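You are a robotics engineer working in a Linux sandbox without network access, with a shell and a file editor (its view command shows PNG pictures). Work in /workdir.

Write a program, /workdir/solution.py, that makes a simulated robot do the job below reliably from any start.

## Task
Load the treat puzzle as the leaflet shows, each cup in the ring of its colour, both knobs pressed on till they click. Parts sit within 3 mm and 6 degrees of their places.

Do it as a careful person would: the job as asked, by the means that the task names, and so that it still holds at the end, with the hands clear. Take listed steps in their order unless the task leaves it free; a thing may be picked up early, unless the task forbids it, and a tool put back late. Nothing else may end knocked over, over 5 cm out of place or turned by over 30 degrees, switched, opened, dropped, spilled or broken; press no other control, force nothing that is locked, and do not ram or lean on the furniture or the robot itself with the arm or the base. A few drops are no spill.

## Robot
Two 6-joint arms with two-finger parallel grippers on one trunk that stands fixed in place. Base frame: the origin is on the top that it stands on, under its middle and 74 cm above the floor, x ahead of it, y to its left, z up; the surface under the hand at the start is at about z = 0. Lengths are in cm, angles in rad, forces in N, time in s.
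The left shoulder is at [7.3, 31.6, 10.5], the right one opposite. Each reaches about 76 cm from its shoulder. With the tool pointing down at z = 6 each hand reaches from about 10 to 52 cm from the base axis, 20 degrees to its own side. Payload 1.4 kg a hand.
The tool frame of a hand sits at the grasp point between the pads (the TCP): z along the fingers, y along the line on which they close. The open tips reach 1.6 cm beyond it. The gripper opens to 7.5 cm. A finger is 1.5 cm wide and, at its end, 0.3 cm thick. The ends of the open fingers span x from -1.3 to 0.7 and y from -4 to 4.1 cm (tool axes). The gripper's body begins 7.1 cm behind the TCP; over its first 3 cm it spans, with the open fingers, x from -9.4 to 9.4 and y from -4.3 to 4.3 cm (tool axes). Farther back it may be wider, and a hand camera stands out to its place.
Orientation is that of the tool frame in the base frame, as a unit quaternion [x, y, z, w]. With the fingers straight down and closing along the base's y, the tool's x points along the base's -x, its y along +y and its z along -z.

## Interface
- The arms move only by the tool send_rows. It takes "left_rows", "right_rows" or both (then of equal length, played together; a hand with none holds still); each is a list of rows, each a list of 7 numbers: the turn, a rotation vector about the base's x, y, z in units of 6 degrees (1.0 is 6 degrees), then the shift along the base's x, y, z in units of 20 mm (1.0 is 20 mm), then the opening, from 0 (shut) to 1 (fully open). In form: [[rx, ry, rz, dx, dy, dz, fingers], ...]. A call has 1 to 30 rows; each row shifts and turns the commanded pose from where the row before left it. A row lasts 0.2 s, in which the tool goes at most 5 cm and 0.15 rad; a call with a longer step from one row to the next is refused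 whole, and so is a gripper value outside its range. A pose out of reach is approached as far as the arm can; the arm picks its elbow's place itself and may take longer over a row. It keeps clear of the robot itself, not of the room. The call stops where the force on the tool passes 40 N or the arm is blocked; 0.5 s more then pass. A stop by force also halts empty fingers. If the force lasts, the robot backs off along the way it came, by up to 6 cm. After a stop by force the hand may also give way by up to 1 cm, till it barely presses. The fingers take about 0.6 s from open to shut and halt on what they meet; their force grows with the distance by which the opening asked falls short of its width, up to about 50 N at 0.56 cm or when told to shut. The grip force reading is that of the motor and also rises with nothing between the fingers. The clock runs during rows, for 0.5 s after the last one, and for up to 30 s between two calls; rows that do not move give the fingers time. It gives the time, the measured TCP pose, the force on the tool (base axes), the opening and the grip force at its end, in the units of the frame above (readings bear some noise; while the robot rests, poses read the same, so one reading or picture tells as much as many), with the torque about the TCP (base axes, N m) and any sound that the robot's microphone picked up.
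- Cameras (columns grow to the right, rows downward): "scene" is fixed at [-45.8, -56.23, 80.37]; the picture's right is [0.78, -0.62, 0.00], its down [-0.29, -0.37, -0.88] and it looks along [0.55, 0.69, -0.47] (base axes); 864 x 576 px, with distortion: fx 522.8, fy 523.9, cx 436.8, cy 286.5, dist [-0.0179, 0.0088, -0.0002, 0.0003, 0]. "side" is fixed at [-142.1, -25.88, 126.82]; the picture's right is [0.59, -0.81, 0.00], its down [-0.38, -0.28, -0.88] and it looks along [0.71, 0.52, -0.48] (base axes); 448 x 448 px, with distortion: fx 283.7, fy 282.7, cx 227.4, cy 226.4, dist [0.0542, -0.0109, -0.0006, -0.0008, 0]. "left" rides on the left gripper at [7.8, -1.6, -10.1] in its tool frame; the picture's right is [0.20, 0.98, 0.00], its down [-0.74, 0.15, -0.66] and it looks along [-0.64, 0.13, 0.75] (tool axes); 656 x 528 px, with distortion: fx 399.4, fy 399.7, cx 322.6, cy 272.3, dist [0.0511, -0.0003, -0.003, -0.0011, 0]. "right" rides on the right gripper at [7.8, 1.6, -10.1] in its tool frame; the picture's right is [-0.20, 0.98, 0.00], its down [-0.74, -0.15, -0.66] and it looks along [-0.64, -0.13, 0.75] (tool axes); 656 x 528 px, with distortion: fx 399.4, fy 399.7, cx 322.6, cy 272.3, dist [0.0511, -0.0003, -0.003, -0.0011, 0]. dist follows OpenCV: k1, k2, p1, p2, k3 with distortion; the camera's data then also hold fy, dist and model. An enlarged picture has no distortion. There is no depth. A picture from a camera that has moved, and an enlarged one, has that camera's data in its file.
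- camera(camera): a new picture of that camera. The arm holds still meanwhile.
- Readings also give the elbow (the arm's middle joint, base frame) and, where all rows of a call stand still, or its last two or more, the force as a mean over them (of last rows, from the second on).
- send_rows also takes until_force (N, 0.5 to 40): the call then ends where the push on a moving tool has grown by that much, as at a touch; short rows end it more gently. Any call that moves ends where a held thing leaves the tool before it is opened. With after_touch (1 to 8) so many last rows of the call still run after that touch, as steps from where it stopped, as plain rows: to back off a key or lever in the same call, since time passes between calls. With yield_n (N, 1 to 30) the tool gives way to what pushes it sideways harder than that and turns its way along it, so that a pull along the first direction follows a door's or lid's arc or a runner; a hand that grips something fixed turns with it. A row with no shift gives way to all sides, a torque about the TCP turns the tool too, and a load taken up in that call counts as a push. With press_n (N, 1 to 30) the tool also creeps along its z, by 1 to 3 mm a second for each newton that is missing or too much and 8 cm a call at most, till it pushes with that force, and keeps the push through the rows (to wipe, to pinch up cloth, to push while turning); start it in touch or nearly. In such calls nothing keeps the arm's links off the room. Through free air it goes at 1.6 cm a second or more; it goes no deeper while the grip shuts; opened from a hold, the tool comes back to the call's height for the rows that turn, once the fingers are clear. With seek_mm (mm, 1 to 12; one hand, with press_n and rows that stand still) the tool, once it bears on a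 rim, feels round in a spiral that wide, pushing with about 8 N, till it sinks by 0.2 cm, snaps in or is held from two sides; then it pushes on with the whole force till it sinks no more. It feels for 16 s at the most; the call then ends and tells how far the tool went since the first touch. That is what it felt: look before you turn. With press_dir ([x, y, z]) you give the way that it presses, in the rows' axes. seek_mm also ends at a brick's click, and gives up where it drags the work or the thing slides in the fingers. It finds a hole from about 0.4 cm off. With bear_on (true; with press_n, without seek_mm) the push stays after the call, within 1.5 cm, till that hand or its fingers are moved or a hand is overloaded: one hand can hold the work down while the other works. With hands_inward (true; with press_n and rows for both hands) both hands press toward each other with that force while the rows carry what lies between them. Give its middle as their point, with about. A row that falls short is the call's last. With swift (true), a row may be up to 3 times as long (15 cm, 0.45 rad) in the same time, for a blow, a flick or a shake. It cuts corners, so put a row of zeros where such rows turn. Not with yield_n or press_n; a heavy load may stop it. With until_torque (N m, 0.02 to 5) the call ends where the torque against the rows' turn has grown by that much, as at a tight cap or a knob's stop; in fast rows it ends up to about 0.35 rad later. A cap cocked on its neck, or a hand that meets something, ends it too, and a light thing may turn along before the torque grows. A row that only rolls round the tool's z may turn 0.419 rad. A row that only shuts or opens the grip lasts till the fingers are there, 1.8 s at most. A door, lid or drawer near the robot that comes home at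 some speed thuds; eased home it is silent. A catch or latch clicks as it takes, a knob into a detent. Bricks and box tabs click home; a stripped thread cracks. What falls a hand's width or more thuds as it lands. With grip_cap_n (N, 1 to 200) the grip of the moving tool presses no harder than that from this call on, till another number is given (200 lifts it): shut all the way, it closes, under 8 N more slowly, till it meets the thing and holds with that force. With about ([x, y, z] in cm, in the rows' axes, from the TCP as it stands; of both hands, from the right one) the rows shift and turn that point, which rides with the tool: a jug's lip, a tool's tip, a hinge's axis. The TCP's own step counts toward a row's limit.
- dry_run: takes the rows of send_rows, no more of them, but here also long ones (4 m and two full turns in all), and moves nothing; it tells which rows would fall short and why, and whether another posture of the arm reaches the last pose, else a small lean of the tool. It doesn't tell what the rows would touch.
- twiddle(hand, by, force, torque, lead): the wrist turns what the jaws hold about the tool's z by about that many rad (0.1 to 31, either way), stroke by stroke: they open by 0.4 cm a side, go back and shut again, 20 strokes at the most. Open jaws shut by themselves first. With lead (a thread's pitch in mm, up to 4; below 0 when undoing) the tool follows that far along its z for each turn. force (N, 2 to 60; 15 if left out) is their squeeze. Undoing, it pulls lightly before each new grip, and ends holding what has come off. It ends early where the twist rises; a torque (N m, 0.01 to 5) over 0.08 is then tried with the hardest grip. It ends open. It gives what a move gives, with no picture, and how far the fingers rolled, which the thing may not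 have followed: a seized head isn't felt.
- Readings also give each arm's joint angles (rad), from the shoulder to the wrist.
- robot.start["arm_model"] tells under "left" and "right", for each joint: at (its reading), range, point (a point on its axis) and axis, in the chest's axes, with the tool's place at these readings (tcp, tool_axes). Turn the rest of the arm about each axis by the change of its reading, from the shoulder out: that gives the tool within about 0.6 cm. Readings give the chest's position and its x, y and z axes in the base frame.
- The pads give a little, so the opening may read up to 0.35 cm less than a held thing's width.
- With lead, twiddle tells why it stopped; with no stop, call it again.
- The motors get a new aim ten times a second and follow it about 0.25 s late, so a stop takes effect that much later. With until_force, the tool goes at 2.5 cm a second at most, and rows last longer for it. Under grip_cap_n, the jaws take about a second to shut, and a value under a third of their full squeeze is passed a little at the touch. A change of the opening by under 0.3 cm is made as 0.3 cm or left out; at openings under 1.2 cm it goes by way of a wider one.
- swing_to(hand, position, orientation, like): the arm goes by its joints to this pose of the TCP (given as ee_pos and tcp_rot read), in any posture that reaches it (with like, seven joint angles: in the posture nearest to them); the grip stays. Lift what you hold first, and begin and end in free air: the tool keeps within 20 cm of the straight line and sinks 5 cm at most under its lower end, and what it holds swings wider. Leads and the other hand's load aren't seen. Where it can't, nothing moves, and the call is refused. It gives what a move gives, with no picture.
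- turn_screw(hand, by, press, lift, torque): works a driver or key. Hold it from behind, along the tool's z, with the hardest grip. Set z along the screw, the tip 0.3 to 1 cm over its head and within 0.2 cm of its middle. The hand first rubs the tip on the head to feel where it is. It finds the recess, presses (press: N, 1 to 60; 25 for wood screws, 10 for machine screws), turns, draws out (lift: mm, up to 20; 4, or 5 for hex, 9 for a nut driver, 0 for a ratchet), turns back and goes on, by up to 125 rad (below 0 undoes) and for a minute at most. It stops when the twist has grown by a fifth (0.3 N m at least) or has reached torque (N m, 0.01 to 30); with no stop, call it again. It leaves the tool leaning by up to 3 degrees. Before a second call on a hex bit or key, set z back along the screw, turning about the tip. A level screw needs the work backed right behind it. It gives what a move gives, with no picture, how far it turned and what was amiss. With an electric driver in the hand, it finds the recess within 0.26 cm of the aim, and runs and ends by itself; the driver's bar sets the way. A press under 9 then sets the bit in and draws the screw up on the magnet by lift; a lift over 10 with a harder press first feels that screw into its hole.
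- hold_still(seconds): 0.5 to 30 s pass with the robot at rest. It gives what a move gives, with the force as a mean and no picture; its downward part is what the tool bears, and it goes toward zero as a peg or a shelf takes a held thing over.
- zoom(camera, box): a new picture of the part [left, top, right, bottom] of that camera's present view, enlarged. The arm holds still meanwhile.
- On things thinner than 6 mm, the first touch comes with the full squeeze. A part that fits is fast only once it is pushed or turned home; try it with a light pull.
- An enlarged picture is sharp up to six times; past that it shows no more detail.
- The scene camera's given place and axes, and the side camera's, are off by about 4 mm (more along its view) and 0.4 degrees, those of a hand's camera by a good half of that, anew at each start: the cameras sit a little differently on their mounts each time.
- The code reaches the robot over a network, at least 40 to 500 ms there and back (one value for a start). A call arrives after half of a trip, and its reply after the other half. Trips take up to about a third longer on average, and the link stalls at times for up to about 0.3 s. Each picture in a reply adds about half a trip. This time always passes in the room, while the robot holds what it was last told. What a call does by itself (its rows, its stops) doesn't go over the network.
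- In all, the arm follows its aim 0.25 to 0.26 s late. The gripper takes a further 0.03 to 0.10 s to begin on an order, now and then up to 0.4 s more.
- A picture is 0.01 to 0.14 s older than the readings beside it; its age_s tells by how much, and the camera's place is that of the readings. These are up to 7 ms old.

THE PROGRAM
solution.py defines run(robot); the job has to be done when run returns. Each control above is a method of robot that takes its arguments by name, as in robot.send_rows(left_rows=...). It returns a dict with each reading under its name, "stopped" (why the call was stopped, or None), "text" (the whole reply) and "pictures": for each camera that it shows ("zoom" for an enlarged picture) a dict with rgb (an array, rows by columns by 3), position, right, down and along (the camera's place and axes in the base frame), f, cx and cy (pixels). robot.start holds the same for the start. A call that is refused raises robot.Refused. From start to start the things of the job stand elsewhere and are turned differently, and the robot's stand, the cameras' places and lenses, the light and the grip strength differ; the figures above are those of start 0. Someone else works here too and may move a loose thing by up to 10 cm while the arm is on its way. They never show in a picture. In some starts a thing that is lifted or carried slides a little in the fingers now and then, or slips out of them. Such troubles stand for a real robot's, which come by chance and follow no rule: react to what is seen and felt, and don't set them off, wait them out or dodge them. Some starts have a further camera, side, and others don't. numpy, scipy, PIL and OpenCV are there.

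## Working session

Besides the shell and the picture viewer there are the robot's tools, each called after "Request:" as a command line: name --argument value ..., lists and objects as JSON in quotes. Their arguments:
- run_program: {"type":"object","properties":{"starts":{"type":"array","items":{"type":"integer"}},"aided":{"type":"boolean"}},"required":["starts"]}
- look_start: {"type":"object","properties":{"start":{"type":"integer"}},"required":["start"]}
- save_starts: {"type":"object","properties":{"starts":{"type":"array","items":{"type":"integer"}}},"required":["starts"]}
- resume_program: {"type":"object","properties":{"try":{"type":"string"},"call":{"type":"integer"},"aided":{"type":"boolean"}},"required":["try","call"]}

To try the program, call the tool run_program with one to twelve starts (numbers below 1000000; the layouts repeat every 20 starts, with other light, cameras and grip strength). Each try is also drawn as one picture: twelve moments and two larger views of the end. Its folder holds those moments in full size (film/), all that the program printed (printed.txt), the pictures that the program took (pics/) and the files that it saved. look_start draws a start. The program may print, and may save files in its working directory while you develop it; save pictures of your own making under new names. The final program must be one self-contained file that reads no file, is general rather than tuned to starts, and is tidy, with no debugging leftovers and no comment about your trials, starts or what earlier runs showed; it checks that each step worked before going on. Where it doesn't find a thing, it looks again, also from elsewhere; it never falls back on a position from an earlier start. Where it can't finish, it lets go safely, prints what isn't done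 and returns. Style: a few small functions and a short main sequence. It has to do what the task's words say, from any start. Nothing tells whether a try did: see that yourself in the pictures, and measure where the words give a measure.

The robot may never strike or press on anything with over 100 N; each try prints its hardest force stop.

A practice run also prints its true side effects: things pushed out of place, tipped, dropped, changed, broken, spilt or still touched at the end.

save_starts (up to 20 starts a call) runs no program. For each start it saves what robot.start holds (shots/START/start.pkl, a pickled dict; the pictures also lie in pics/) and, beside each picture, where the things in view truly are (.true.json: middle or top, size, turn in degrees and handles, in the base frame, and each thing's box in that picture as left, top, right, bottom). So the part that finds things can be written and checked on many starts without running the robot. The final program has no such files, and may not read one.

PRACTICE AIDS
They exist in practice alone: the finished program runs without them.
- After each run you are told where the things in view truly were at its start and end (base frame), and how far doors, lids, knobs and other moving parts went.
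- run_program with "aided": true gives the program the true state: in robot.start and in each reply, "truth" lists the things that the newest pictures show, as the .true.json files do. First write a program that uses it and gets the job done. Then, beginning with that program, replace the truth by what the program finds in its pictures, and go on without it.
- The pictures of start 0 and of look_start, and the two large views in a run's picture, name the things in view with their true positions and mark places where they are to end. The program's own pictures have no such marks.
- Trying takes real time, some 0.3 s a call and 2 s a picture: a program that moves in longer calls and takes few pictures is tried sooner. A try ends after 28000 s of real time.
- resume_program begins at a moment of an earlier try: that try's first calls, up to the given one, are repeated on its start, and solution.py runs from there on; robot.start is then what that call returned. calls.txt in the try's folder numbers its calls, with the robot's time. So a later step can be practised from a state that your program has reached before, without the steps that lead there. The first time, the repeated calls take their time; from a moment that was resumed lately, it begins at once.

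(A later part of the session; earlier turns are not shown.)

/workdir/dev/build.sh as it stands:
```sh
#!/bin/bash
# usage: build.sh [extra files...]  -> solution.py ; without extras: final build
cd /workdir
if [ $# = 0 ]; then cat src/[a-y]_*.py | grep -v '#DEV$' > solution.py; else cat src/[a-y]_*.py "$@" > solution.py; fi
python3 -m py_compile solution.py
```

```bash
cd /workdir; cat src/e_table.py src/f_plan.py
```

```text
# ---------------------------------------------------------------- what lies where

@dataclass(eq=False)
class Thing:
    kind: Kind
    pose: np.ndarray

    @property
    def middle(self):
        return apply(self.pose, self.kind.height / 2 * UP)

    @property
    def lean(self):
        return np.arctan2(norm(self.pose[:2, 2]), self.pose[2, 2])

    @property
    def fallen(self):
        return self.lean > 35 * DEG

    def points(self):
        return apply(self.pose, mesh_of(self.kind))

    def pieces(self):
        """Its points in convex groups."""
        along = mesh_of(self.kind)[:, 0]
        groups = (abs(along) <= BONE_NECK, along >= BONE_NECK, along <= -BONE_NECK)
        return [self.points()[group] for group in groups if group.any()]

    def pillars(self):
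        """Upright cylinders (x, y, radius, top) that together cover it."""
        discs = [(0, 0, self.kind.width / 2)]
        if self.kind is BONE:
            discs = ([(x, 0, BONE_SHAFT) for x in range(-8, 9, 2)]
                     + [(x, y, 1.8) for x in (-9.3, 9.3) for y in (-1.6, 1.6)])
        top = self.points()[:, 2].max()
        return [(*apply(self.pose, (x, y, self.kind.height / 2))[:2], radius, top) for x, y, radius in discs]


def rings(base, colours=RINGS):
    return [Thing(RING, base @ pose((*RINGS[colour], PLATE_TOP))) for colour in colours if colour in RINGS]


def off_ring(view, kind, base):
    """The view without the ring of a cup's own colour, against which its edge does not show."""
    return view.without(rings(base, [kind.colour]))


class Table:
    """What the cameras have shown so far."""

    def __init__(self):
        self.base, self.done = None, 0      # the base's pose, and how many steps are done
        self.base_lost = True
        self.middle = np.array([WORK_FRONT - 10, 0.0, 0.0])
        self.loose, self.vacated = [], []   # parts still to fit, and parts as they stood when taken
        self.failures = []                  # the tool's poses at setbacks
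        self.unseen = self.grid(13)         # the places that the present round of searching has left

    def fitted(self, base):
        return [Thing(kind, base @ pose(seat)) for kind, seat in STEPS[:self.done]]

    def of_kind(self, kind, near=None, within=2.5):
        return [thing for thing in self.loose
                if thing.kind is kind and (near is None or apart(thing.middle, near) < within)]

    def grid(self, step):
        """Places all over the work area, apart from those where the robot stands."""
        places = [np.array([x, y, 2.0]) for x in np.arange(50, 0, -step)
                  for y in self.middle[1] + step * np.arange(-(42 // step), 42 // step + 1)]
        return [place for place in places if all(apart(place, foot) > 7 for foot in (*FOOT.values(), 0))]

    def on_base(self, thing):
        return (abs(apply(inv(self.base), thing.middle)[:2]) < PLATE_HALF).all()

    def match_base(self, view, guess, slack, reach):
        """Matches the base as it looks with the parts fitted so far."""
        fitted = self.fitted(np.eye(4))
        pillars = np.reshape([pillar for thing in fitted for pillar in thing.pillars()], (-1, 4))

        def outline(eye):
            covered = any(thing.kind is BONE for thing in fitted)
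            return [(colour, points[(seen := in_sight(points, eye, pillars))], tangents[seen])
                    for colour, points, tangents in base_outline(eye) + (cover_outline(eye) if covered else [])]
        return view.match(outline, guess, slack, reach)

    def note_base(self, arm, view):
        """The base's pose as this picture shows it, or None."""
        if np.sum(view.mask("teal") * view.clear) < 3000:
            return None
        matches = []
        for guess, least in [(guess_base(view), 80)] + [(self.base, 45)] * (self.base is not None):
            match = self.match_base(view, guess, slack(1 if arm.sightings else 3, 3, 1, 1), 45)
            say("   base", match.hits, round(float(match.share), 2))  #DEV
            matches += [match] * int(match.hits > least and match.share > 0.55)
        if not matches:
            return None
        best = max(matches, key=lambda match: match.hits)
        if best.hits > 180 or (best.hits > 110 and not arm.sightings):
            arm.learn_level(best.pose)
        base = view.correct(arm.tool) @ best.pose
        if self.base is None:
            self.middle = base[:3, 3]
            self.unseen = self.grid(13)
        self.base, self.base_lost = pose((*base[:2, 3], 0), turn(heading(base[:, 0]) * UP)), False
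        return base

    def loose_in(self, view, base):
        """The parts in a picture that are not fitted yet; one may have dropped into the next seat."""
        kind, seat = STEPS[self.done]
        expected = [Thing(kind, base @ pose(seat)), *self.of_kind(BONE)]
        matches = [(off_ring(view, thing.kind, base).match(outline_of(thing.kind), thing.pose, slack(3, 3, 1, 1), 32),
                    thing.kind) for thing in expected]
        matches = [(match, kind) for match, kind in matches if match.share > 0.55]
        for kind in KINDS[KINDS.index(kind):]:
            matches += [(match, kind) for match in find(view, off_ring(view, kind, base), kind)]
        seen = []
        for match, kind in sorted(matches, key=lambda pair: -pair[0].share):
            thing = Thing(kind, match.pose)
            ray = thing.middle - view.camera[:3, 3]
            known = seen + [other for other in self.fitted(base) if other.kind is kind]
            if (match.hits > (20 if kind in CUPS and self.on_base(thing) else 36)
                    and -1.5 < thing.middle[2] < 8 and norm(ray) < 40
                    and all(norm(np.cross(ray, other.middle - thing.middle)) > 1.1 * norm(ray) for other in known)):
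                seen.append(thing)
        return seen

    def note(self, arm, view):
        """Takes in all that a picture shows, and gives the base's pose in it, or None."""
        base = self.note_base(arm, view)
        if self.base is None:
            return None
        seen = self.loose_in(view, self.base if base is None else base)

        def outdated(old):
            return (any(new.kind is old.kind and (old.kind in (BONE, *CUPS) or apart(new.middle, old.middle) < 2.5)
                        for new in seen)
                    or old.kind is not BONE and view.shows(old.middle))

        self.loose = [old for old in self.loose if not outdated(old)] + seen
        self.unseen = [place for place in self.unseen if not view.shows(place)]
        say("   seen", arm.hand, " ".join(f"{t.kind.name[:4]}{t.pose[:3, 3].round(1)}" + (f"L{t.pose[2, 2]:.2f}" * int(t.pose[2, 2] < .99)) for t in seen))  #DEV
        return base

    def pillars(self, but=None):
        """All that the hand could run into, as upright cylinders (x, y, radius, top)."""
        rim = np.array([(1, 1, 0), (-1, 1, 0), (-1, -1, 0), (1, -1, 0), (1, 1, 0)]) * (np.r_[PLATE_HALF, 0] - 2)
        discs = [(place, 2, PLATE_TOP) for place in polyline("", rim, 40)[1]]
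        discs += [((x, 0, 0), POST_RADIUS, POST_TOP) for x in (-POST_X, POST_X)]
        things = self.loose + self.fitted(self.base) + rings(self.base)
        return np.array([(*apply(self.base, place)[:2], radius, top) for place, radius, top in discs]
                        + [pillar for thing in things if thing is not but for pillar in thing.pillars()])

    def spots_for(self, thing):
        """Free, level poses in which it can be put down: where parts as wide have stood."""
        stood = self.vacated + [thing] * (thing.kind is BONE and not self.on_base(thing))
        spots = [old.pose @ pose((along, 0, 0)) for old in stood if old.kind.width > thing.kind.width - 0.3
                 for along in ((-6, -3, 0, 3, 6) if old.kind is BONE else (0,))]
        return [spot for spot in spots[:5 if thing.kind is BONE else 10]
                if clearance(Thing(thing.kind, spot).points(), self.pillars(but=thing)) > 0.7]


# ---------------------------------------------------------------- choosing a grip

@dataclass
class Carry:
    """A way to move a thing: the tool's poses to take it and to put it, as (cost, pose), the best first."""
    thing: Thing
    arm: Arm
    takes: list
    puts: list
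    extra: float
    direct: bool = True     # to its seat

    @property
    def take(self):
        return self.takes[0][1]

    @property
    def put(self):
        return self.puts[0][1]

    @property
    def cost(self):
        return self.takes[0][0] + self.puts[0][0] + self.extra


@cache
def gripper_points(opening):
    """Points all over the fingers and the underside of the gripper's body, in tool axes."""
    points = [(x, y, -7.1) for x in np.linspace(-9.4, 9.4, 15) for y in np.linspace(-4.3, 4.3, 7)]
    for z in np.linspace(-6, TIP, 12):
        edge, thickness = -0.62 - 0.88 * (TIP - z), np.interp(z, FINGER[:3, 2], FINGER[:3, 1])
        points += [(edge + k * (0.7 - edge), side * (opening / 2 + k * thickness), z)
                   for k in np.linspace(0, 1, 6) for side in (-1, 1)]
    return np.array(points)


def clearance(points, pillars):
    aside = norm(points[:, None, :2] - pillars[:, :2], axis=2) - pillars[:, 2]
    return np.maximum(aside, 2 * (points[:, None, 2] - pillars[:, 3])).min()


def awkwardness(arm, tool, kind, pillars):
    """How near a pose comes to the joints' limits, to other things and to unknown ground beyond them."""
    room = min(arm.leeway(tool), arm.leeway(shifted(tool, 4.5 * UP)))
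    points = apply(tool, gripper_points(kind.opening))
    if room < 0.04 or points[:, 2].min() < -1.5:
        return np.inf
    pillars = pillars[norm(pillars[:, :2] - apply(tool, TIP * UP)[:2], axis=1) > 1]
    ahead = (points[:, 0] - 0.6 * points[:, 2]).max() - max(pillars[:, 0].max(), tool[0, 3], WORK_FRONT)
    return (10 * max(1.2 - clearance(points, pillars), 0) ** 2 + 30 * max(0.35 - room, 0) ** 2
            + 0.2 * max(2.5 - arm.shoulder_room(tool), 0) ** 2
            + 0.3 * max(ahead - 1, 0) + 0.15 * abs(joints_at(arm.hand, tool)[5]))


def cheapest_first(options):
    return sorted(options, key=lambda option: option[0])


def rated(table, arm, thing, tools, facing=None):
    """The tool poses that are in reach, as (cost, pose), the best first."""
    options, pillars = [], table.pillars(but=thing)
    for tool in tools:
        cost = awkwardness(arm, tool, thing.kind, pillars)
        cost += sum(apart(old[:3, 3], tool[:3, 3]) < 3 and norm(turn_between(old, tool)) < 0.3
                    for old in table.failures)
        if facing is not None:
            cost += 0.04 * (facing - tool[:3, 3])[:2] @ tool[:2, 0]
        if cost < np.inf:
            options.append((cost, tool))
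    return cheapest_first(options)


def all_round(frame, grip, kind):
    return [frame @ pose(rotation=turn(spin * DEG * UP)) @ grip for spin in range(0, 360, 180 if kind is BONE else 15)]


def pads_at(place, bearing, tilt):
    return pose(place, hand_turn(bearing, tilt)) @ pose((PAD - TIP) * UP)


def carries(table, arms, thing, goal):
    """The ways to take a standing thing to a goal."""
    kind, tilts = thing.kind, np.array([0, -8, -16, -24, -31, 8, 16]) * DEG
    offsets = (-3.7, -5.2, 0, 3) if kind is BONE else (0,)      # at the first, the camera sees both holes
    for arm, tilt, offset in product(arms, tilts, offsets):
        grip = pads_at((offset, 0, kind.tips + PAD + 0.55 * abs(tilt)), 0, tilt)
        takes = rated(table, arm, thing, all_round(thing.pose, grip, kind))
        puts = takes and rated(table, arm, thing, all_round(goal, grip, kind), table.base[:3, 3])
        if puts:
            yield Carry(thing, arm, takes, puts, 10 * tilt ** 2 + 0.1 * abs(offset - offsets[0]))


def tipped_puts(table, arm, thing, take, tilt):
    """The rated poses to put a fallen thing down with the hand at another tilt: on its foot, or on its side."""
    put = pads_at((0, 0, 0), 0, tilt)
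    tipped = Thing(thing.kind, put @ inv(take) @ thing.pose)
    put, lean = shifted(put, -tipped.points()[:, 2].min() * UP), tipped.lean / DEG
    if not (lean < 35 or 85 < lean < 112):
        return []
    tools = [tool for spot in table.spots_for(thing) for tool in all_round(spot, put, thing.kind)[::2]]
    if tipped.fallen:       # the wrist can lean over its top end only if that does not point away from the arm
        tools = [tool for tool in tools
                 if (tool @ inv(take) @ thing.pose)[:2, 2] @ (tool[:3, 3] - FOOT[arm.hand])[:2] < (5 if tilt else -15)]
    extra = 6 + abs(lean - min(thing.lean / DEG, 100)) / 15 if tipped.fallen else (lean / 18) ** 2
    return [(cost + extra, tool) for cost, tool in rated(table, arm, thing, tools)]


def rightings(table, arms, thing):
    """The ways to tip a fallen thing back: the hand takes it leaning one way and puts it leaning the other."""
    tilts = np.array([0, -0.5, 0.5, -0.8, 0.8, -1, 1]) * (45 if thing.kind in CUPS else 37) * DEG
    skews = np.arange(-90, 90, 15) if thing.lean > 170 * DEG else (0, -20, 20)
    for arm, side, tilt in product(arms, (0, np.pi), tilts):
        def grip(skew):
            return pads_at(thing.middle + 0.1 * UP, heading(thing.pose[:, 2]) + side + skew * DEG, tilt)

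        takes = [(cost + 1.5 * bool(skew), tool)
                 for skew in skews for cost, tool in rated(table, arm, thing, [grip(skew)])]
        for other in tilts[tilts * tilt <= 0]:
            if takes and (puts := tipped_puts(table, arm, thing, grip(0), other)):
                yield Carry(thing, arm, cheapest_first(takes), puts, tilt ** 2 + other ** 2, direct=False)
```

```bash
cd /workdir; cat src/g_look.py src/h_steps.py
```

```text
# ---------------------------------------------------------------- looking round

class Stuck(Exception):
    """The job cannot be finished."""


class Bench:
    """Both arms and what they know of the table."""

    def __init__(self, robot):
        self.arms, self.table = {hand: Arm(robot, hand) for hand in FOOT}, Table()
        self.arm = self.arms["left"]        # the one at work

    def rest(self, hand):
        arm, bearing = self.arms[hand], np.sign(FOOT[hand][1]) * 35 * DEG
        tool = pose(FOOT[hand] + turn(bearing * UP) @ (22, 0, LOOKOUT_HEIGHT), hand_turn(bearing))
        if norm((tool - arm.tool)[:3, 3]) > 3:
            arm.travel(tool)

    def use(self, hand):
        """Gives an arm, with the other one out of its way."""
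        self.rest("left" if hand == "right" else "right")
        self.arm = self.arms[hand]
        return self.arm


def lookouts(table, arm, place, aside):
    """Poses over the work area from which a hand's camera sees a place."""
    for distance, angle, tilt in product((4, 12, 20), (0, 0.6, -0.6, 1.2, -1.2), (0, -15 * DEG)):
        bearing = heading(place - FOOT[arm.hand]) + aside + angle
        spot = (*place[:2], LOOKOUT_HEIGHT) - turn(bearing * UP) @ (distance, 0, 0)
        tool = pose(spot, hand_turn(bearing, tilt))
        if (13 < spot[0] < WORK_FRONT and abs(spot - table.middle)[1] < 36 and apart(spot, FOOT[arm.hand]) > 17
                and (distance > 4 or not tilt) and arm.leeway(tool) > 0.06):
            yield tool


def look_at(bench, place, aside=0.0, hands=tuple(FOOT)):
    for hand in sorted(hands, key=lambda hand: apart(place, FOOT[hand])):
        for tool in islice(lookouts(bench.table, bench.arms[hand], place, aside), 5):
            arm = bench.use(hand)
            if arm.can_pass(tool):
                arm.travel(tool, OPEN)
                say("LOOK", hand, place[:2], tool[:2, 3])  #DEV
                return bench.table.note(arm, arm.look())


def search(bench, name, found, near):
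    """Looks over the table from near to far, and again from other sides, till found() holds."""
    table, asides = bench.table, [0.0, 0.0, 0.5, -0.5]
    while not found():
        if not table.unseen:
            table.unseen, asides = table.grid(6), asides[1:]
            if not asides:
                raise Stuck(f"no {name} found")
        place = table.unseen.pop(np.argmin([apart(place, near) for place in table.unseen]))
        look_at(bench, place, asides[0])


def find_base(bench):
    """Finds the base, and shows it to each hand so that both know which way is level."""
    table = bench.table
    search(bench, "base", lambda: not table.base_lost, table.middle)
    for hand, aside in product(FOOT, (0, 0.4, -0.4)):
        if not bench.arms[hand].sightings:
            look_at(bench, table.base[:3, 3], aside, [hand])


# ---------------------------------------------------------------- taking and putting down

def drawn_back(tool):
    """The pose from which the camera has a good view of a grip."""
    return lifted(tool @ pose(-6.5 * UP))


def beyond(tool, depth):
    """A pose that much deeper, with room for the cameras to shift it toward the robot."""
    return shifted(tool, (-0.5, 0, 0)) @ pose(depth * UP)


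def choose(bench, options):
    """The best carry that an arm can really go, or None. Poses that are blocked are struck off."""
    while options := [carry for carry in options if carry.takes and carry.puts]:
        carry = min(options, key=lambda carry: carry.cost)
        arm, depth = bench.use(carry.arm.hand), PRESS_DEPTH if carry.thing.kind is KNOB else 0.6
        if not arm.can_pass(drawn_back(carry.take), carry.take, beyond(carry.take, 0.3)):
            del carry.takes[0]
        elif not arm.can_pass(lifted(carry.take), lifted(carry.put), beyond(carry.put, depth)):
            del carry.puts[0]
        else:
            return carry


def relays(bench, thing, goal):
    """The ways to put a thing down where it can be taken on to its goal."""
    table, arms = bench.table, bench.arms.values()
    for spot in [spot for spot in table.spots_for(thing) if apart(spot[:3, 3], thing.middle) > 2]:
        if onward := choose(bench, carries(table, arms, Thing(thing.kind, spot), goal)):
            for carry in carries(table, arms, thing, spot):
                yield replace(carry, extra=carry.extra + onward.cost + 1, direct=False)


def plan(bench, kind, seat):
    """The best carry for a step: straight to the seat, or else to where the part can be taken better."""
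    table, arms, goal = bench.table, bench.arms.values(), bench.table.base @ pose(seat)
    things = [thing for thing in table.of_kind(kind) if table.on_base(thing)] or table.of_kind(kind)
    options = [carry for thing in things if not thing.fallen for carry in carries(table, arms, thing, goal)]
    if (best := choose(bench, options)) and best.cost < 3:
        return best
    for thing in things:
        options += rightings(table, arms, thing) if thing.fallen else relays(bench, thing, goal)
    if best := choose(bench, options):
        return best
    table.loose = [thing for thing in table.loose if thing not in things]
    raise Setback(f"no way to take the {kind.name}")


def spun_like(frame, like, kind):
    """The same pose of a part, turned about its own axis till its y runs as the other's does."""
    spin = heading(frame[:3, :3].T @ like[:3, 1]) - np.pi / 2
    return frame @ pose(rotation=turn((np.round(spin / np.pi) * np.pi if kind is BONE else spin) * UP))


def hover(table, arm, thing, tool):
    """Goes over a thing and looks at it again, as it may have been moved."""
    arm.travel(drawn_back(tool), thing.kind.opening)
    table.note(arm, arm.look())
    if thing in table.loose:
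        table.loose.remove(thing)
    near = table.of_kind(thing.kind, thing.middle)
    if not near:
        raise Setback(f"the {thing.kind.name} is not where it was seen")
    return min(near, key=lambda other: apart(other.middle, thing.middle))


def take(table, arm, thing, tool):
    kind, grip = thing.kind, inv(spun_like(thing.pose, tool, thing.kind)) @ tool
    planned = awkwardness(arm, tool, kind, table.pillars(but=thing))
    thing = hover(table, arm, thing, tool)
    thing.pose = spun_like(thing.pose, tool, kind)
    if (awkwardness(arm, thing.pose @ grip, kind, table.pillars(but=thing)) > planned + 3
            or norm(turn_between(tool, thing.pose @ grip)) > 15 * DEG or not arm.can_pass(thing.pose @ grip)):
        raise Setback(f"the {kind.name} needs another grip")
    for height in (kind.height - kind.tips + 0.9, 0.3):
        arm.settle(shifted(thing.pose @ grip, height * UP), within=0.15)
        match = off_ring(arm.look(), kind, table.base).match(outline_of(kind), thing.pose, slack(0.5, 1, 0.4, 0.4))
        say("   pick", 10 * (match.pose - thing.pose)[:3, 3], match.hits, round(match.share, 2))  #DEV
        if match.share < 0.45:
            raise Setback(f"the {kind.name} has moved")
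        thing.pose = match.pose
    arm.settle(thing.pose @ grip, within=0.1, tries=2)
    say("   open", 10 * (arm.tool - thing.pose @ grip)[:3, 3], arm.gap)  #DEV
    arm.shut(kind.squeeze)
    say("   shut", 10 * (arm.tool - thing.pose @ grip)[:3, 3], arm.gap)  #DEV
    if abs(arm.gap - kind.width) > 0.6:
        raise Setback(f"the fingers missed the {kind.name}")
    held = inv(arm.tool) @ thing.pose
    squared = pose(held[:3, 3] * (1, 0, 1), turn(swing(held[:3, 1], np.eye(3)[1])) @ held[:3, :3])
    arm.held, arm.parking = Thing(kind, squared), arm.tool
    table.loose.remove(thing)
    if thing.lean < 4 * DEG and not table.on_base(thing):
        table.vacated.append(thing)
    arm.move(shifted(arm.tool, UP), pace=0.2)


def put_down(arm):
    """Lowers the held part till it stands: at its parking place, or as near to it as the arm gets."""
    with suppress(Setback):
        arm.travel(arm.parking)
        arm.settle(shifted(arm.parking, 0.8 * UP), within=0.3)
    if arm.held:
        with suppress(Setback):
            arm.lower(shifted(arm.tool, (TIP - arm.tool[2, 3]) * UP))


def let_go(arm):
    arm.open(arm.gap + 1.1)
    arm.move(lifted(arm.tool), pace=0.3)
    arm.open(OPEN)


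# ---------------------------------------------------------------- fitting a part

def in_hand(arm):
    if not arm.held:
        raise Setback("the part has slipped")
    return Thing(arm.held.kind, arm.tool @ arm.held.pose)


def survey(table, arm, seat):
    """From over the seat, measures how the part lies in the fingers, and gives the base's pose."""
    view, part, expected = arm.look(), in_hand(arm), apply(table.base, seat)
    kept = view.match(outline_of(part.kind), part.pose, slack(0.3, 0.5, 0.05, 0.05), 5)
    slid = view.match(outline_of(part.kind), part.pose, np.array([DEG, 8 * DEG, DEG, 0.5, 0.05, 0.7]), 32)
    best = slid if slid.share > 0.5 and slid.hits > 1.4 * kept.hits + 3 else kept
    say("   held", 10 * (inv(part.pose) @ best.pose)[:3, 3], turn_vector((inv(part.pose) @ best.pose)[:3, :3]) / DEG, kept.hits, slid.hits, round(best.share, 2), "SLID" * (best is slid))  #DEV
    if best.share < 0.3:
        raise Setback(f"the {part.kind.name} has turned in the fingers")
    arm.held.pose = inv(view.tool) @ best.pose
    base = table.note(arm, view.without([in_hand(arm)]))
    table.base_lost = base is None
    if table.base_lost or apart(apply(base, seat), expected) > 3:
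        raise Setback("the base is not where it was seen")
    if table.of_kind(part.kind, apply(base, seat)):
        raise Setback(f"a {part.kind.name} is in the way")
    return base


def sight(table, view, base, part, doubt=1):
    """The base's pose in a picture from close by."""
    match = table.match_base(view.without([part]), base, doubt * slack(0.5, 0.7, 0.3, 0.3), 20)
    say("   sight", match.hits, round(match.share, 2), 10 * (match.pose - base)[:3, 3])  #DEV
    if match.hits < 25 or match.share < 0.4:
        raise Setback("the base has moved")
    return match.pose


def offset(part, goal):
    """The part's pose in the frame of its goal."""
    return inv(spun_like(goal, part.pose, part.kind)) @ part.pose


def tool_for(arm, goal):
    """The tool's pose that brings the held part to the goal."""
    return spun_like(goal, arm.tool, arm.held.kind) @ inv(arm.held.pose)


def line_up(table, arm, base, seat):
    """Brings the held part right over its seat, just clear of the rim or post."""
    over = pose(seat + (arm.held.kind.entry + 0.3) * UP)
    arm.settle(tool_for(arm, base @ shifted(over, 0.3 * UP)), within=0.15)
    for attempt in range(8):
        base = sight(table, arm.look(), base, in_hand(arm))
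        truth_check(in_hand(arm), base)  #DEV
        miss = offset(in_hand(arm), base @ over)[:3, 3]
        say("   miss", 10 * miss)  #DEV
        if norm(miss * (1, 1, 0.2)) < 0.08 + 0.01 * attempt:
            return base
        arm.settle(tool_for(arm, base @ over), within=0.06)
    raise Setback(f"the {arm.held.kind.name} does not line up")


def insert(table, arm, base, seat):
    """Lowers the lined-up part into its seat, and tells whether it is home."""
    kind, goal = arm.held.kind, base @ pose(seat)
    arm.clicked = False
    arm.lower(tool_for(arm, goal))
    if kind.profile is not TREAT_PROFILE and offset(in_hand(arm), goal)[2, 3] > 0.6 * kind.entry:
        arm.press([10], seek_mm=5)
    if kind is KNOB:
        arm.press([12, 16, 20, 24, 27, 30, 30, 30])
        return arm.clicked
    miss = offset(in_hand(arm), sight(table, arm.look(), base, in_hand(arm)) @ pose(seat))[:3, 3]
    say("   seated?", 10 * miss)  #DEV
    return norm(miss[:2]) < 0.3 and miss[2] < min(0.8 * kind.entry, 0.4)


def confirm(table, arm, kind, seat):
    """Sees that the part has stayed in its seat."""
    view = arm.look()
    base = sight(table, view, table.base, Thing(kind, table.base @ pose(seat)), 3)
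    match = off_ring(view, kind, base).match(outline_of(kind), base @ pose(seat), slack(0.5, 1, 0.3, 0.03), 8)
    say("RESULT", kind.name, 10 * (inv(base @ pose(seat)) @ match.pose)[:3, 3], match.hits, round(match.share, 2))  #DEV
    truth_check(Thing(kind, match.pose), base)  #DEV
    if match.share < 0.4 or apart(match.pose[:3, 3], apply(base, seat)) > 0.4:
        raise Setback(f"the {kind.name} has not stayed in its seat")


def fit(table, arm, seat, tool):
    kind = arm.held.kind
    for _ in range(2):
        arm.travel(tool)
        base = line_up(table, arm, survey(table, arm, seat), seat)
        if insert(table, arm, base, seat):
            with suppress(Setback):
                let_go(arm)
            return None if kind is KNOB else confirm(table, arm, kind, seat)
    raise Setback(f"the {kind.name} does not go in")


# ---------------------------------------------------------------- the job

def clear_hand(arm):
    """Puts back what the hand still holds, and lifts it clear."""
    if arm.held:
        put_down(arm)
    let_go(arm)


def fill(bench, kind, seat):
    """Does one step of the leaflet."""
    table = bench.table
    near = next((old.middle for old in table.vacated if old.kind is kind), None)
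    for again in range(ATTEMPTS):
        try:
            if again:
                clear_hand(bench.arm)
                near = bench.arm.tool[:3, 3]
                table.unseen = table.grid(13)
                table.note(bench.arm, bench.arm.look())
            if table.base_lost:
                find_base(bench)
            search(bench, kind.name, lambda: table.of_kind(kind), table.middle if near is None else near)
            carry = plan(bench, kind, seat)
            say("PLAN", kind.name, carry.direct, carry.arm.hand, round(carry.cost, 1), "tilt", round(np.arcsin(carry.take[2, 0]) / DEG), carry.take[:3, 3], round(heading(-carry.take[:, 0]) / DEG), carry.put[:3, 3], round(heading(-carry.put[:, 0]) / DEG), "tilt", round(np.arcsin(carry.put[2, 0]) / DEG))  #DEV
            arm = bench.use(carry.arm.hand)
            take(table, arm, carry.thing, carry.take)
            if carry.direct:
                return fit(table, arm, seat, carry.put)
            arm.parking = carry.put
        except (Setback, bench.arm.robot.Refused) as setback:
            say("SETBACK", setback)  #DEV
            print(f"Trying again: {setback}")
            table.failures.append(bench.arm.tool)
    raise Stuck(f"the {kind.name} could not be fitted")


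def run(robot):
    robot = _Spy(robot)  #DEV
    bench = Bench(robot)
    try:
        for kind, seat in STEPS:
            fill(bench, kind, seat)
            bench.table.done += 1
        print("The puzzle is loaded.")
    except Stuck as reason:
        print(f"Stopped: {reason}. Not fitted:", ", ".join(kind.name for kind, _ in STEPS[bench.table.done:]))
    for hand, arm in bench.arms.items():
        with suppress(Setback, robot.Refused):
            clear_hand(arm)
            bench.rest(hand)
```

```bash
cd /workdir; cat dev/hooks.py dev/x_drop.py dev/mkres.py dev/f.sh dev/rr.py dev/ed.py dev/c6.py dev/c4.py
```

```text
# ================= dev hooks
import pickle as _pk, time as _time
np.set_printoptions(precision=1,suppress=True,linewidth=200)
_L=[];_TR={};_T=[0];_N=[0]
def say(*a):
    with open('log.txt','a') as f: print(f'#{_N[0]} {_T[0]:.0f}s',*a,file=f)
class _Spy:
    def __init__(s,r): s._r=r; s.start=r.start; s.Refused=r.Refused; s._tr(r.start)
    def _tr(s,r):
        t=r.get('truth')
        if t: _TR['now']=[x for x in (t['things'] if isinstance(t,dict) else t) if 'yaw' in x]
    def __getattr__(s,n):
        f=getattr(s._r,n)
        def g(**k):
            _N[0]+=1
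            try: r=f(**k)
            except s._r.Refused as e: say('REFUSED',n,e); raise
            _T[0]=r.get('t',_T[0]); s._tr(r)
            if n not in('camera','zoom','dry_run'):
                x=[l for l in r['text'].split('\n') if not l.startswith(('t:','left_','right_','chest','left joints','right joints','stops so far'))]
                if x or r['stopped']: say('NOTE',n,[l[:110] for l in x])
            if n=='dry_run' and 'fall short' in r['text']: say('DRY',r['text'][:130])
            return r
        return g
def strain(arm):
    d=(arm.aim-arm.reading)[:3,3]
    if norm(d)>1.5: say('   STRAIN',10*d,arm.force)
_K=[]
def keep(arm):
    _K.append(dict(n=_N[0],hand=arm.hand,tool=arm.tool,mount=arm.mount,gap=arm.gap,truth=_TR.get('now'),held=arm.held and (arm.held.kind.name,arm.held.pose.copy())));_pk.dump(_K,open('keep.pkl','wb'))
def truth_check(part,base):
    T=_TR.get('now') or []
    b=[t for t in T if t['name']=='puzzle base'];key='hiding' if 'cup' in part.kind.name else part.kind.name
    c=[t for t in T if key in t['name']]
    if b and c:
        B=pose([*b[0]['centre'][:2],0],turn(UP*b[0]['yaw']*DEG));m=apply(inv(base),part.middle)
        t=min(c,key=lambda t:norm(apply(inv(B),t['centre'])-m));say('      truth: est-true mm',10*(m-apply(inv(B),t['centre'])),'tilt',t['tilt'],'base',b[0]['centre'][:2],b[0]['yaw'])

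# ---- practice only: let parts fall on the way, to exercise the recovery
_fit=fit;_D=set();_R=[]
def fit(table,arm,seat,tool):
    if not _R: _R.append(np.random.default_rng(int(abs(arm.reading[:3,3].sum())*1000)))
    rng=_R[0]
    if table.done not in _D:
        _D.add(table.done)
        if rng.random()<(.4 if table.done<7 else .7):
            aims=arm.path((lifted(arm.tool),lifted(tool)),1);k=int(rng.integers(2,len(aims)));aims=(aims+[aims[-1]]*3)[:k+3];name=arm.held.kind.name
            if len(aims)>30: arm.send(aims[:-30]);aims=aims[-30:]
            rows=arm.rows(aims)
            for r in rows[arm.hand+'_rows'][-3:]: r[6]=min(1,(arm.gap+1.0)/OPEN)
            arm.held=None;arm.opening=r[6]*OPEN;arm.read(arm.robot.send_rows(**rows));arm.regain_aim();say('DROP',name,arm.tool[:3,3])
            raise Setback('test drop of the '+name)
    return _fit(table,arm,seat,tool)
_note=Table.note
def _n(s,arm,view):
    b=_note(s,arm,view)
    if s.done in _D and not arm.held:
        k=STEPS[s.done][0];key='hiding' if k in CUPS else k.name
        say('      TRUE',[(t['centre'],t['tilt']) for t in _TR.get('now') or [] if key in t['name'] and all(apart(np.array(t['centre']),f.middle)>1.6 for f in s.fitted(s.base))])
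    return b
Table.note=_n
ATTEMPTS=12
"""usage: mkres.py LAYOUT DONE END -> dev/x_res.py (a run() that goes on from a resumed moment)"""
from t3 import *
import sys
s,done,end=map(int,sys.argv[1:4]);tb=layout(s);ks=KINDS[:KINDS.index(STEPS[done][0])+1]
V=[(KINDS.index(t.kind),t.pose.round(3).tolist()) for k in ks for t in tb.of_kind(k) if k not in CUPS or len(sys.argv)>4]
open('x_res.py','w').write(f'''

def run(robot):
    robot=_Spy(robot)
    for h in FOOT:
        r=robot.send_rows(**{{h+'_rows':[[0,0,0,0,0,0,1]]*4}})
    robot.start=dict(r,pictures={{h:robot._r.camera(camera=h)['pictures'][h] for h in FOOT}})
    _N[0]+=2;bench=Bench(robot);T=bench.table;T.done={done};T.vacated=[Thing(KINDS[k],np.array(p)) for k,p in {V}]
    for h in FOOT: _K.append(dict(n=-1-len(_K),hand=h,tool=bench.arms[h].tool,mount=bench.arms[h].mount,gap=7.5,truth=None,held=None))
    try:
        for kind,seat in STEPS[{done}:{end}]:
            fill(bench,kind,seat);T.done+=1
        print('ok')
    except Stuck as e: print('STUCK',e)
''')
#!/bin/bash
awk -v a=$2 -v b=$3 '{n=substr($1,2)+0; if(n>=a&&n<=b)print}' /workdir/runs/$1/log.txt | cut -c1-200
from util import *
import os
def runviews(d):
    d='/workdir/runs/'+d
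    K=pickle.load(open(d+'/keep.pkl','rb'));fs=[f for f in sorted(glob.glob(d+'/pics/*.png'),key=lambda f:int(os.path.basename(f).split('_')[0])) if not os.path.basename(f).startswith('000')]
    fs=[f for f in fs if f.endswith(('left.png','right.png'))]
    for k,f in zip(K,fs): k['f']=f
    return {k['n']:k for k in K if 'f' in k}
@cache
def casts(d,h):
    W=[];fs=sorted(glob.glob(d+f'/*_{h}.png'))
    for f in fs[::max(1,len(fs)//9)]:
        a=cv2.imread(f)[:250:3,::3,::-1].reshape(-1,3)/255;p=a[(a.min(1)>.79*a.max(1))&(a.max(1)>.4)]
        if len(p)>100: w=np.median(p,0);W.append(w/w.mean())
    return W
def view(k): return View(load(k['f']),k['tool'],k['mount'],list(casts(os.path.dirname(k['f']),k['hand'])),k['gap'])
def kind(n): return [k for k in KINDS if k.name==n][0]
def sub(f,a,b):
    f='/workdir/'+f;s=open(f).read();assert s.count(a)==1,(f,s.count(a),a);open(f,'w').write(s.replace(a,b))
from rr import *
import sys
K=runviews(sys.argv[1]);ns=[int(x) for x in sys.argv[2:]] or [n for n in K if n>0]
cv2.imwrite('/tmp/a.png',mont([cv2.resize(bgr(view(K[n]))[:440],None,fx=.7,fy=.7,interpolation=cv2.INTER_AREA) for n in ns],4,ns))
from rr import *
import sys
run=sys.argv[1];kd=[k for k in KINDS if k.name.startswith(sys.argv[2])][0];ns=[int(x) for x in sys.argv[3:]]
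K=runviews(run);o=outline_of(kd);ims=[];ms=[]
for n in ns:
    v=view(K[n]);F=find(v,v,kd);print(n,[(m.hits,round(float(m.share),2),m.pose[:3,3].round(1).tolist(),round(float(m.pose[2,2]),2)) for m in F])
    im=overlay(v,[(o,m.pose) for m in F],sc=1);ims.append(im[:440]);ms.append(np.uint8(np.dstack([v.mask(kd.colour)*255]*3))[:440])
cv2.imwrite('/tmp/a.png',mont(ims+ms,len(ns),ns+ns))
```

```bash
cd /workdir; dev/build.sh dev/hooks.py; cd dev; cat mock.py | head -150; (time timeout 550 python3 mock.py 5 9) 2>&1 | tail -20
```

```text
"""Kinematic stand-in for the robot, to exercise the program's logic offline."""
from util import *
from t3 import layout
import sys,time,os
RGB=dict(teal=(50,160,155),red=(170,35,35),yellow=(185,160,30),blue=(45,85,160),purple=(120,55,155),liver=(120,75,58),mint=(95,145,60),orange=(215,120,35))
class Refused(Exception): pass
class Mock:
    Refused=Refused
    def __init__(s,n,trouble=None):
        s.rng=r=np.random.default_rng(n);tb=layout(n%20);s.base,s.things=tb.base,tb.loose;s.trouble=trouble;s.calls=s.pics=0;s.bumps=[]
        bone=tb.of_kind(BONE)[0];s.trays=[shifted(bone.pose,(-7.8,0,-.8)),pose((30,s.base[1,3]+28,0))]
        for k in KINDS:
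            while len(tb.of_kind(k))<sum(a is k for a,_ in STEPS):
                p=apply(s.trays[k not in CUPS],(*r.uniform(-9,3,2),.8))
                if clearance(p[None],tb.pillars())>3: s.things.append(Thing(k,pose(p)))
        s.a={h:dict(aim=pose(FOOT[h]+(33.6,0,12.5),hand_turn(0)),gap=7.5,held=None,err=np.r_[r.normal(size=3)*.035],off=np.r_[r.normal(size=2)*.5,-.5]) for h in FOOT}
        for h,a in s.a.items(): a['q']=joints_at(h,a['aim']);a['T']=a['aim']
        s.st=pickle.load(open('/workdir/shots/0/start.pkl','rb'))
        s.mount={h:inv(pose(s.st[h+'_ee_pos'],Rotation.from_quat(s.st[h+'_tcp_rot']).as_matrix()))@campose(s.st['pictures'][h]) for h in FOOT}
        s.start=s.reply();s.start['pictures']={h:s.camera(h)['pictures'][h] for h in FOOT}
    def true(s,h):
        a=s.a[h];T=a['T'];A=turn(UP*heading(T[:3,3]-FOOT[h]));return pose(T[:3,3]+A@a['off'],turn(A@a['err'])@T[:3,:3])
    def reply(s,stopped=None,text=''):
        r=dict(stopped=stopped,text=text,t=s.calls,pictures={})
        for h,a in s.a.items(): r|={h+'_ee_pos':a['T'][:3,3].round(2),h+'_tcp_rot':Rotation.from_matrix(a['T'][:3,:3]).as_quat().round(3),h+'_finger_gap':a['gap'],h+'_joint angles':[0]*7,h+'_wrist_force':[0,0,a.get('f',0)],h+'_grasp_force':0}
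        return r
    def aims(s,k):
        h='left' if 'left_rows' in k else 'right';T=s.a[h]['aim'];assert 0<len(k[h+'_rows'])<=30
        for r in k[h+'_rows']:
            r=np.array(r);assert np.isfinite(r).all();T=pose(T[:3,3]+2*r[3:6],turn(r[:3]*6*DEG)@T[:3,:3]);yield h,T,r
    def ok(s,h,T):
        j=joints_at(h,T);return j[2]>.01 and j[2]<2.81 and (abs(j[3:]-WRIST_MIDDLES)<WRIST_LIMITS+.04).all() and norm(apply(T,gripper_points(7.5))[:,:2],axis=1).min()>4
    def dry_run(s,**k):
        s.calls+=1;return dict(text='every row is in reach' if all(s.ok(h,T) for h,T,_ in s.aims(k)) else 'would fall short')
    def swing_to(s,hand,position,orientation,like):
        s.calls+=1;s.a[hand]['aim']=pose(position,Rotation.from_quat(orientation).as_matrix());s.a[hand]['f']=0;return s.reply()
    def hold_still(s,seconds): return s.reply()
    def floor(s,t,force=0):
        p=apply(inv(s.base),t.middle)
        if (abs(p[:2])<PLATE_HALF).all():
            for k,seat in STEPS:
                d=apart(p,np.array(seat))
                if k.profile==t.kind.profile and d<1.2: return seat[2]+(k.entry if d>.25 else .25*(k is KNOB and not getattr(t,'home',0)))
            return PLATE_TOP
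        return .8*any((abs(apply(inv(T),t.middle)[:2])<12.5).all() for T in s.trays)
    def rest(s,t):
        m=t.middle;z=t.pose[:3,2];goal=UP*np.sign(z[2]) if abs(z[2])>.68 else z*(1,1,0)/norm(z[:2])
        t.pose=pose(m,turn(swing(z,goal))@t.pose[:3,:3])@pose(-t.kind.height/2*UP);t.pose=shifted(t.pose,(s.floor(t)-t.points()[:,2].min())*UP)
    def send_rows(s,**k):
        s.calls+=1;text=''
        if 'seek_mm' in k:
            h='left' if 'left_rows' in k else 'right';a=s.a[h];t=a['held'][0];d=min([(apply(s.base,x)-t.middle)*(1,1,0) for kd,x in STEPS if kd is t.kind],key=norm)
            if norm(d)<.5: a['aim']=a['T']=shifted(a['T'],d-t.kind.entry*UP);a['q']=joints_at(h,a['T']);s.bumps.append(('seek',s.calls,round(norm(d),2)))
        for h,T,r in list(s.aims(k)):
            if norm(r[:3])*6*DEG>.15 or norm(r[3:6])>2.5 or not 0<=r[6]<=1: raise Refused(f'row too long {r}')
        for h,T,r in list(s.aims(k)):
            a=s.a[h];a['aim']=T;a['f']=0
            if s.ok(h,T):
                q=joints_at(h,pose(T[:3,3].round(1),T[:3,:3]));w=FRICTION*1.3;a['q']=np.clip(a['q'],q-w,q+w);a['T']=tool_at(h,a['q'])
            else: text='hand out of reach';a['aim']=a['T'];s.bumps.append(('reach',s.calls,T[:3,3].round()))
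            o=r[6]*7.5
            if a['held']:
                t,G=a['held'];t.pose=s.true(h)@G;d=s.floor(t)-t.points()[:,2].min()
                if t.kind is KNOB and s.floor(t)<4.9 and s.floor(t)>4.5 and max(5*d,k.get('press_n',0))>15: t.home=1;text='heard: snap';d=s.floor(t)-t.points()[:,2].min();a['T']=shifted(a['T'],d*UP);a['f']=max(0,5*d)
                elif d>0: a['T']=shifted(a['T'],d*UP);a['f']=5*d
                t.pose=s.true(h)@G
                if o>t.kind.width: a['held']=None;a['gap']=o;s.rest(t)
            else:
                for t in sorted(s.things,key=lambda t:-t.kind.width):
                    G=inv(s.true(h))@t.pose;m=apply(inv(s.true(h)),t.middle)
                    if o<t.kind.width<a['gap'] and abs(m[0])<(6 if t.kind is BONE else 1.2) and abs(m[1])<(a['gap']-t.kind.width)/2+.2 and apply(s.true(h),TIP*UP)[2]<t.points()[:,2].max()-.2:
                        G=pose(m*(1,0,1),turn(swing(G[:3,2],G[:3,2]*(1,0,1)/norm(G[[0,2],2])))@G[:3,:3])@pose(-t.kind.height/2*UP);a['held']=(t,G);o=t.kind.width-.1;break
                a['gap']=o
            tb=Table();tb.base=s.base;tb.loose=[t for t in s.things if not(a['held'] and t is a['held'][0])];P=tb.pillars();P=P[P[:,2]!=RING_OUTER]
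            if clearance(apply(s.true(h),gripper_points(round(a['gap'],1))),P)<-.25: s.bumps.append(('bump',s.calls,T[:3,3].round()))
            if s.trouble and (x:=s.trouble(s,h)): return s.reply(x,x)
        return s.reply(None,text)
    def camera(s,camera):
        s.calls+=1;s.pics+=1;h=camera;T=s.true(h);C=T@s.mount[h];K=np.array([[400,0,323],[0,400,272],[0,0,1.]]);im=np.full((528*2,656*2,3),175,np.uint8);eye=C[:3,3]
        def poly(P,c,hull=True):
            x=apply(inv(C),P)
            if x[:,2].min()<.5: return
            x=x@K.T;x=np.int32((x[:,:2]/x[:,2:]*2+.5)*16)
            cv2.fillPoly(im,[cv2.convexHull(x) if hull else x],[int(v) for v in c],8,4)
        def slab(F,hx,hy,z,c):
            for i in np.linspace(-1,1,5)[:-1]:
                for j in np.linspace(-1,1,5)[:-1]: poly(apply(F,[((i+a)*hx,(j+b)*hy,k) for a in(0,.5) for b in(0,.5) for k in(0.38,z)]),c)
        for F in s.trays: slab(F,12.5,12.5,.8,(165,135,85))
        slab(s.base,*PLATE_HALF,1.77,RGB['teal']);L=[]
        for c,(x,y) in RINGS.items():
            sp=spokes(32)
            for i in range(32): L.append((apply(s.base,[(x,y,z)+r*sp[j] for j in(i-1,i) for r in(2.5,2.9) for z in(1.8,2.52)]),RGB[c],True))
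        def draw_all(L):
            for P,c,hl in sorted(L,key=lambda l:-norm(l[0].mean(0)-eye)): poly(P,c,hl)
        low=[t for t in s.things if t.kind in(LIVER,MINT) and t.middle[2]<3];draw_all(L+[(t.points(),RGB[t.kind.colour],True) for t in low])
        b=[t for t in s.things if t.kind is BONE][0];on=apart(b.middle,s.base[:3,3])<.5 and b.pose[2,3]<3
        def bone():
            top=np.array([(x,y,0) for x,y in BONE_QUARTER]);top=np.vstack([top,top[::-1]*(-1,1,1)]);top=np.vstack([top,-top])
            for z in np.linspace(0,2.6,6): poly(apply(b.pose,top+z*UP),(200,200,195) if z>2.5 else(135,120,105),False)
            for x in(-8.8,8.8): poly(apply(b.pose,(x,0,2.6)+BONE_HOLE*spokes(20)),(50,45,40))
        if on: bone()
        for x in(-8.8,8.8): poly(apply(s.base,np.vstack([(x,0,z)+.47*spokes(12) for z in(4.4 if on else 1.8,5.5)])),(35,120,118))
        if not on: bone()
        draw_all([(t.points(),np.array(RGB[t.kind.colour])*(.85 if t.kind in CUPS else 1),True) for t in s.things if t not in low and t is not b])
        for c in finger_corners(s.a[h]['gap']):
            c=c if c[0,2]<-4 else c[::-1];poly(apply(T,np.vstack([c,c[-1]+(-4,0,-4),c[0]+(0,0,-2)])),(45,45,47),False)
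        im=cv2.GaussianBlur(cv2.resize(im,(656,528),interpolation=cv2.INTER_AREA),(0,0),.7);C=s.a[h]['T']@s.mount[h];s.last=im
        return dict(text='',pictures={h:dict(rgb=im,f=400,cx=323,cy=272,position=C[:3,3],right=C[:3,0],down=C[:3,1],along=C[:3,2])})
    def result(s):
        return [k.name for k,seat in STEPS if not any(t.kind is k and norm(t.middle-apply(s.base,seat+k.height/2*UP))<.3 and (t.pose[2,2]>.99 or k in(LIVER,MINT) and abs(t.pose[2,2])>.99) for t in s.things)]
S._Spy=lambda r:r;S.truth_check=lambda *a:None
def trial(n,trouble=None):
    m=Mock(n,trouble);t=time.time();f=open(f'/tmp/mock{n}.log','w');S.say=lambda *a:print(f'#{m.calls}',*a,file=f,flush=True)
    def tc(part,base):
        e=apply(inv(base),part.middle);t=min([apply(inv(m.base),t.middle) for t in m.things if t.kind is part.kind],key=lambda t:norm(t-e));S.say('      truth: est-true mm',10*(e-t))
    S.truth_check=tc;os.system(f'rm -rf /tmp/mp{n};mkdir /tmp/mp{n}');S.keep=lambda a:cv2.imwrite(f'/tmp/mp{n}/{m.calls}.png',m.last[...,::-1])
    S.run(m);b={x[1]:x for x in m.bumps};print(n,'missing',m.result(),'calls',m.calls,'pics',m.pics,'bumps',list(b.values())[:4],f'{time.time()-t:.0f}s',flush=True);return m
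if __name__=='__main__':
    np.set_printoptions(precision=1)
    for n in sys.argv[1:]: trial(int(n))
The puzzle is loaded.
5 missing ['knob'] calls 583 pics 109 bumps [('seek', 569, np.float64(0.36))] 35s
Trying again: out of reach
The puzzle is loaded.
9 missing [] calls 640 pics 116 bumps [('reach', 349, array([ 9., -4., 11.])), ('seek', 589, np.float64(0.49)), ('seek', 626, np.float64(0.38))] 42s

real	1m17.967s
user	1m17.314s
sys	0m1.083s
```

```bash
tail -60 /tmp/mock5.log | cut -c1-180
```

```text
#496    miss [0.2 0.5 0.5]
#497      lower [-0.5  0.2  7.5] [0 0 0] [-1.1  1.9 -4.7]
#498      lower [0.6 0.  4.6] [0 0 0] [-1.9  1.9 -5. ]
#499      lower [-0.2  0.1  1.6] [0 0 0] [-1.8  1.8 -5.1]
#500      lower [0.  0.  0.6] [0 0 0] [-1.8  1.8 -5.4]
#501    sight 111 0.82 [-0.2  0.1 -0.2]
#501    seated? [0.1 0.1 0.8]
#505    sight 129 0.72 [-0.5 -0.1 -0.6]
#505 RESULT purple cup [ 0.1 -0.5  0.2] 32 1.0
#505       truth: est-true mm [ 0.1 -0.3  0.2]
#507 PLAN knob True left -0.0 tilt -8 [32.8 32.4  3.3] 0 [19.5 10.2  6.7] -17 tilt -8
#509    base 19 0.43
#509    base 38 1.0
#509    seen left knob[33.8 32.6  0.8]
#512    pick [ 0.2 -0.2 -0.4] 72 1.0
#514    pick [ 0.   0.  -0.2] 72 1.0
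#515    open [-0.2 -0.4 -0.1] 4.199999999999999
#516    shut [-0.2 -0.4 -0.1] 2.6999999999999997
#520    held [-0.1 -0.   0. ] [ 0. -0. -0.] 39 39 1.0 
#520    base 162 0.89
#520    base 162 0.89
#520    seen left 
#523    sight 154 0.92 [0.  0.4 0.1]
#523       truth: est-true mm [-0.3  0.8 -0.4]
#523    miss [ 0.2 -0.1  3. ]
#524      lower [ 0.2 -0.2 16.4] [0 0 0] [-1.7  1.2 -0.7]
#525      lower [-0.8  0.8 13.3] [0 0 0] [-0.9  0.5 -0.7]
#526      lower [ 0.1 -0.4 10.8] [0 0 0] [ 0.5  2.4 -2.4]
#527      lower [ 0.4 -0.5  8.7] [0 0 0] [ 0.1  2.9 -3.3]
#528      lower [-0.1  0.8  4.6] [0 0 0] [ 0.2  2.2 -2.5]
#529      lower [ 0.1 -0.1  2.3] [0.  0.  0.1] [ 0.   2.4 -3.5]
#530      lower [ 0.1 -0.1  2.4] [0.  0.  0.9] [-0.1  2.5 -5.9]
#531      lower [ 0.  -0.1  2.4] [0.  0.  2.2] [-0.1  2.6 -8.5]
#532      lower [0.1 0.  2.4] [0. 0. 3.] [ -0.3   2.7 -11.2]
#534    press 12 {} [18.74, 10.6, 6.95] [0.  0.  2.6] False
#535    press 16 {} [18.74, 10.6, 6.7] [0.  0.  1.4] True
#541 PLAN knob True left 0.8 tilt 8 [17.6 34.3  3.2] 60 [36.1 14.2  6.7] -137 tilt 8
#543    seen left knob[17.9 34.4  0.9]
#546    pick [-0.2 -0.1 -0.6] 72 1.0
#549    pick [-0.1 -0.  -0.3] 72 1.0
#550    open [-0.  -0.1 -0.4] 4.199999999999999
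#551    shut [-0.  -0.1 -0.4] 2.6999999999999997
#556    held [-0.  -0.2  0. ] [ 0. -0. -0.] 37 37 1.0 
#556    base 171 0.92
#556    base 171 0.92
#556    seen left 
#559    sight 138 0.92 [-0.1 -0.1  0.1]
#559       truth: est-true mm [ 0.1 -0.4  0.7]
#559    miss [0.2 0.6 2.4]
#560      lower [ 0.   0.5 14.6] [0 0 0] [-0.8  1.2 -1.9]
#561      lower [-0.4 -0.5 11.8] [0 0 0] [-2.1 -0.9 -3.7]
#562      lower [ 0.2 -0.7  9.1] [0 0 0] [-0.5  2.2 -4.8]
#563      lower [ 0.1 -0.1  6.1] [0 0 0] [-0.7  2.3 -5.3]
#564      lower [ 0.1 -0.1  3.7] [0 0 0] [-0.8  2.5 -6.2]
#565      lower [0.1 0.  3.3] [0.  0.  1.3] [-0.9  2.5 -8.8]
#566      lower [0.  0.  3.3] [0.  0.  2.8] [ -0.9   2.5 -11.8]
#567      lower [ 0.1 -0.1  3.3] [0.  0.  4.3] [ -1.    2.6 -14.8]
#569    press 10 {'seek_mm': 5} [36.52, 13.93, 6.99] [0.  0.  1.2] False
#571    press 12 {} [36.42, 14.01, 7.0] [0.  0.  1.3] False
#572    press 16 {} [36.42, 14.01, 6.75] [0.  0.  0.1] True
```

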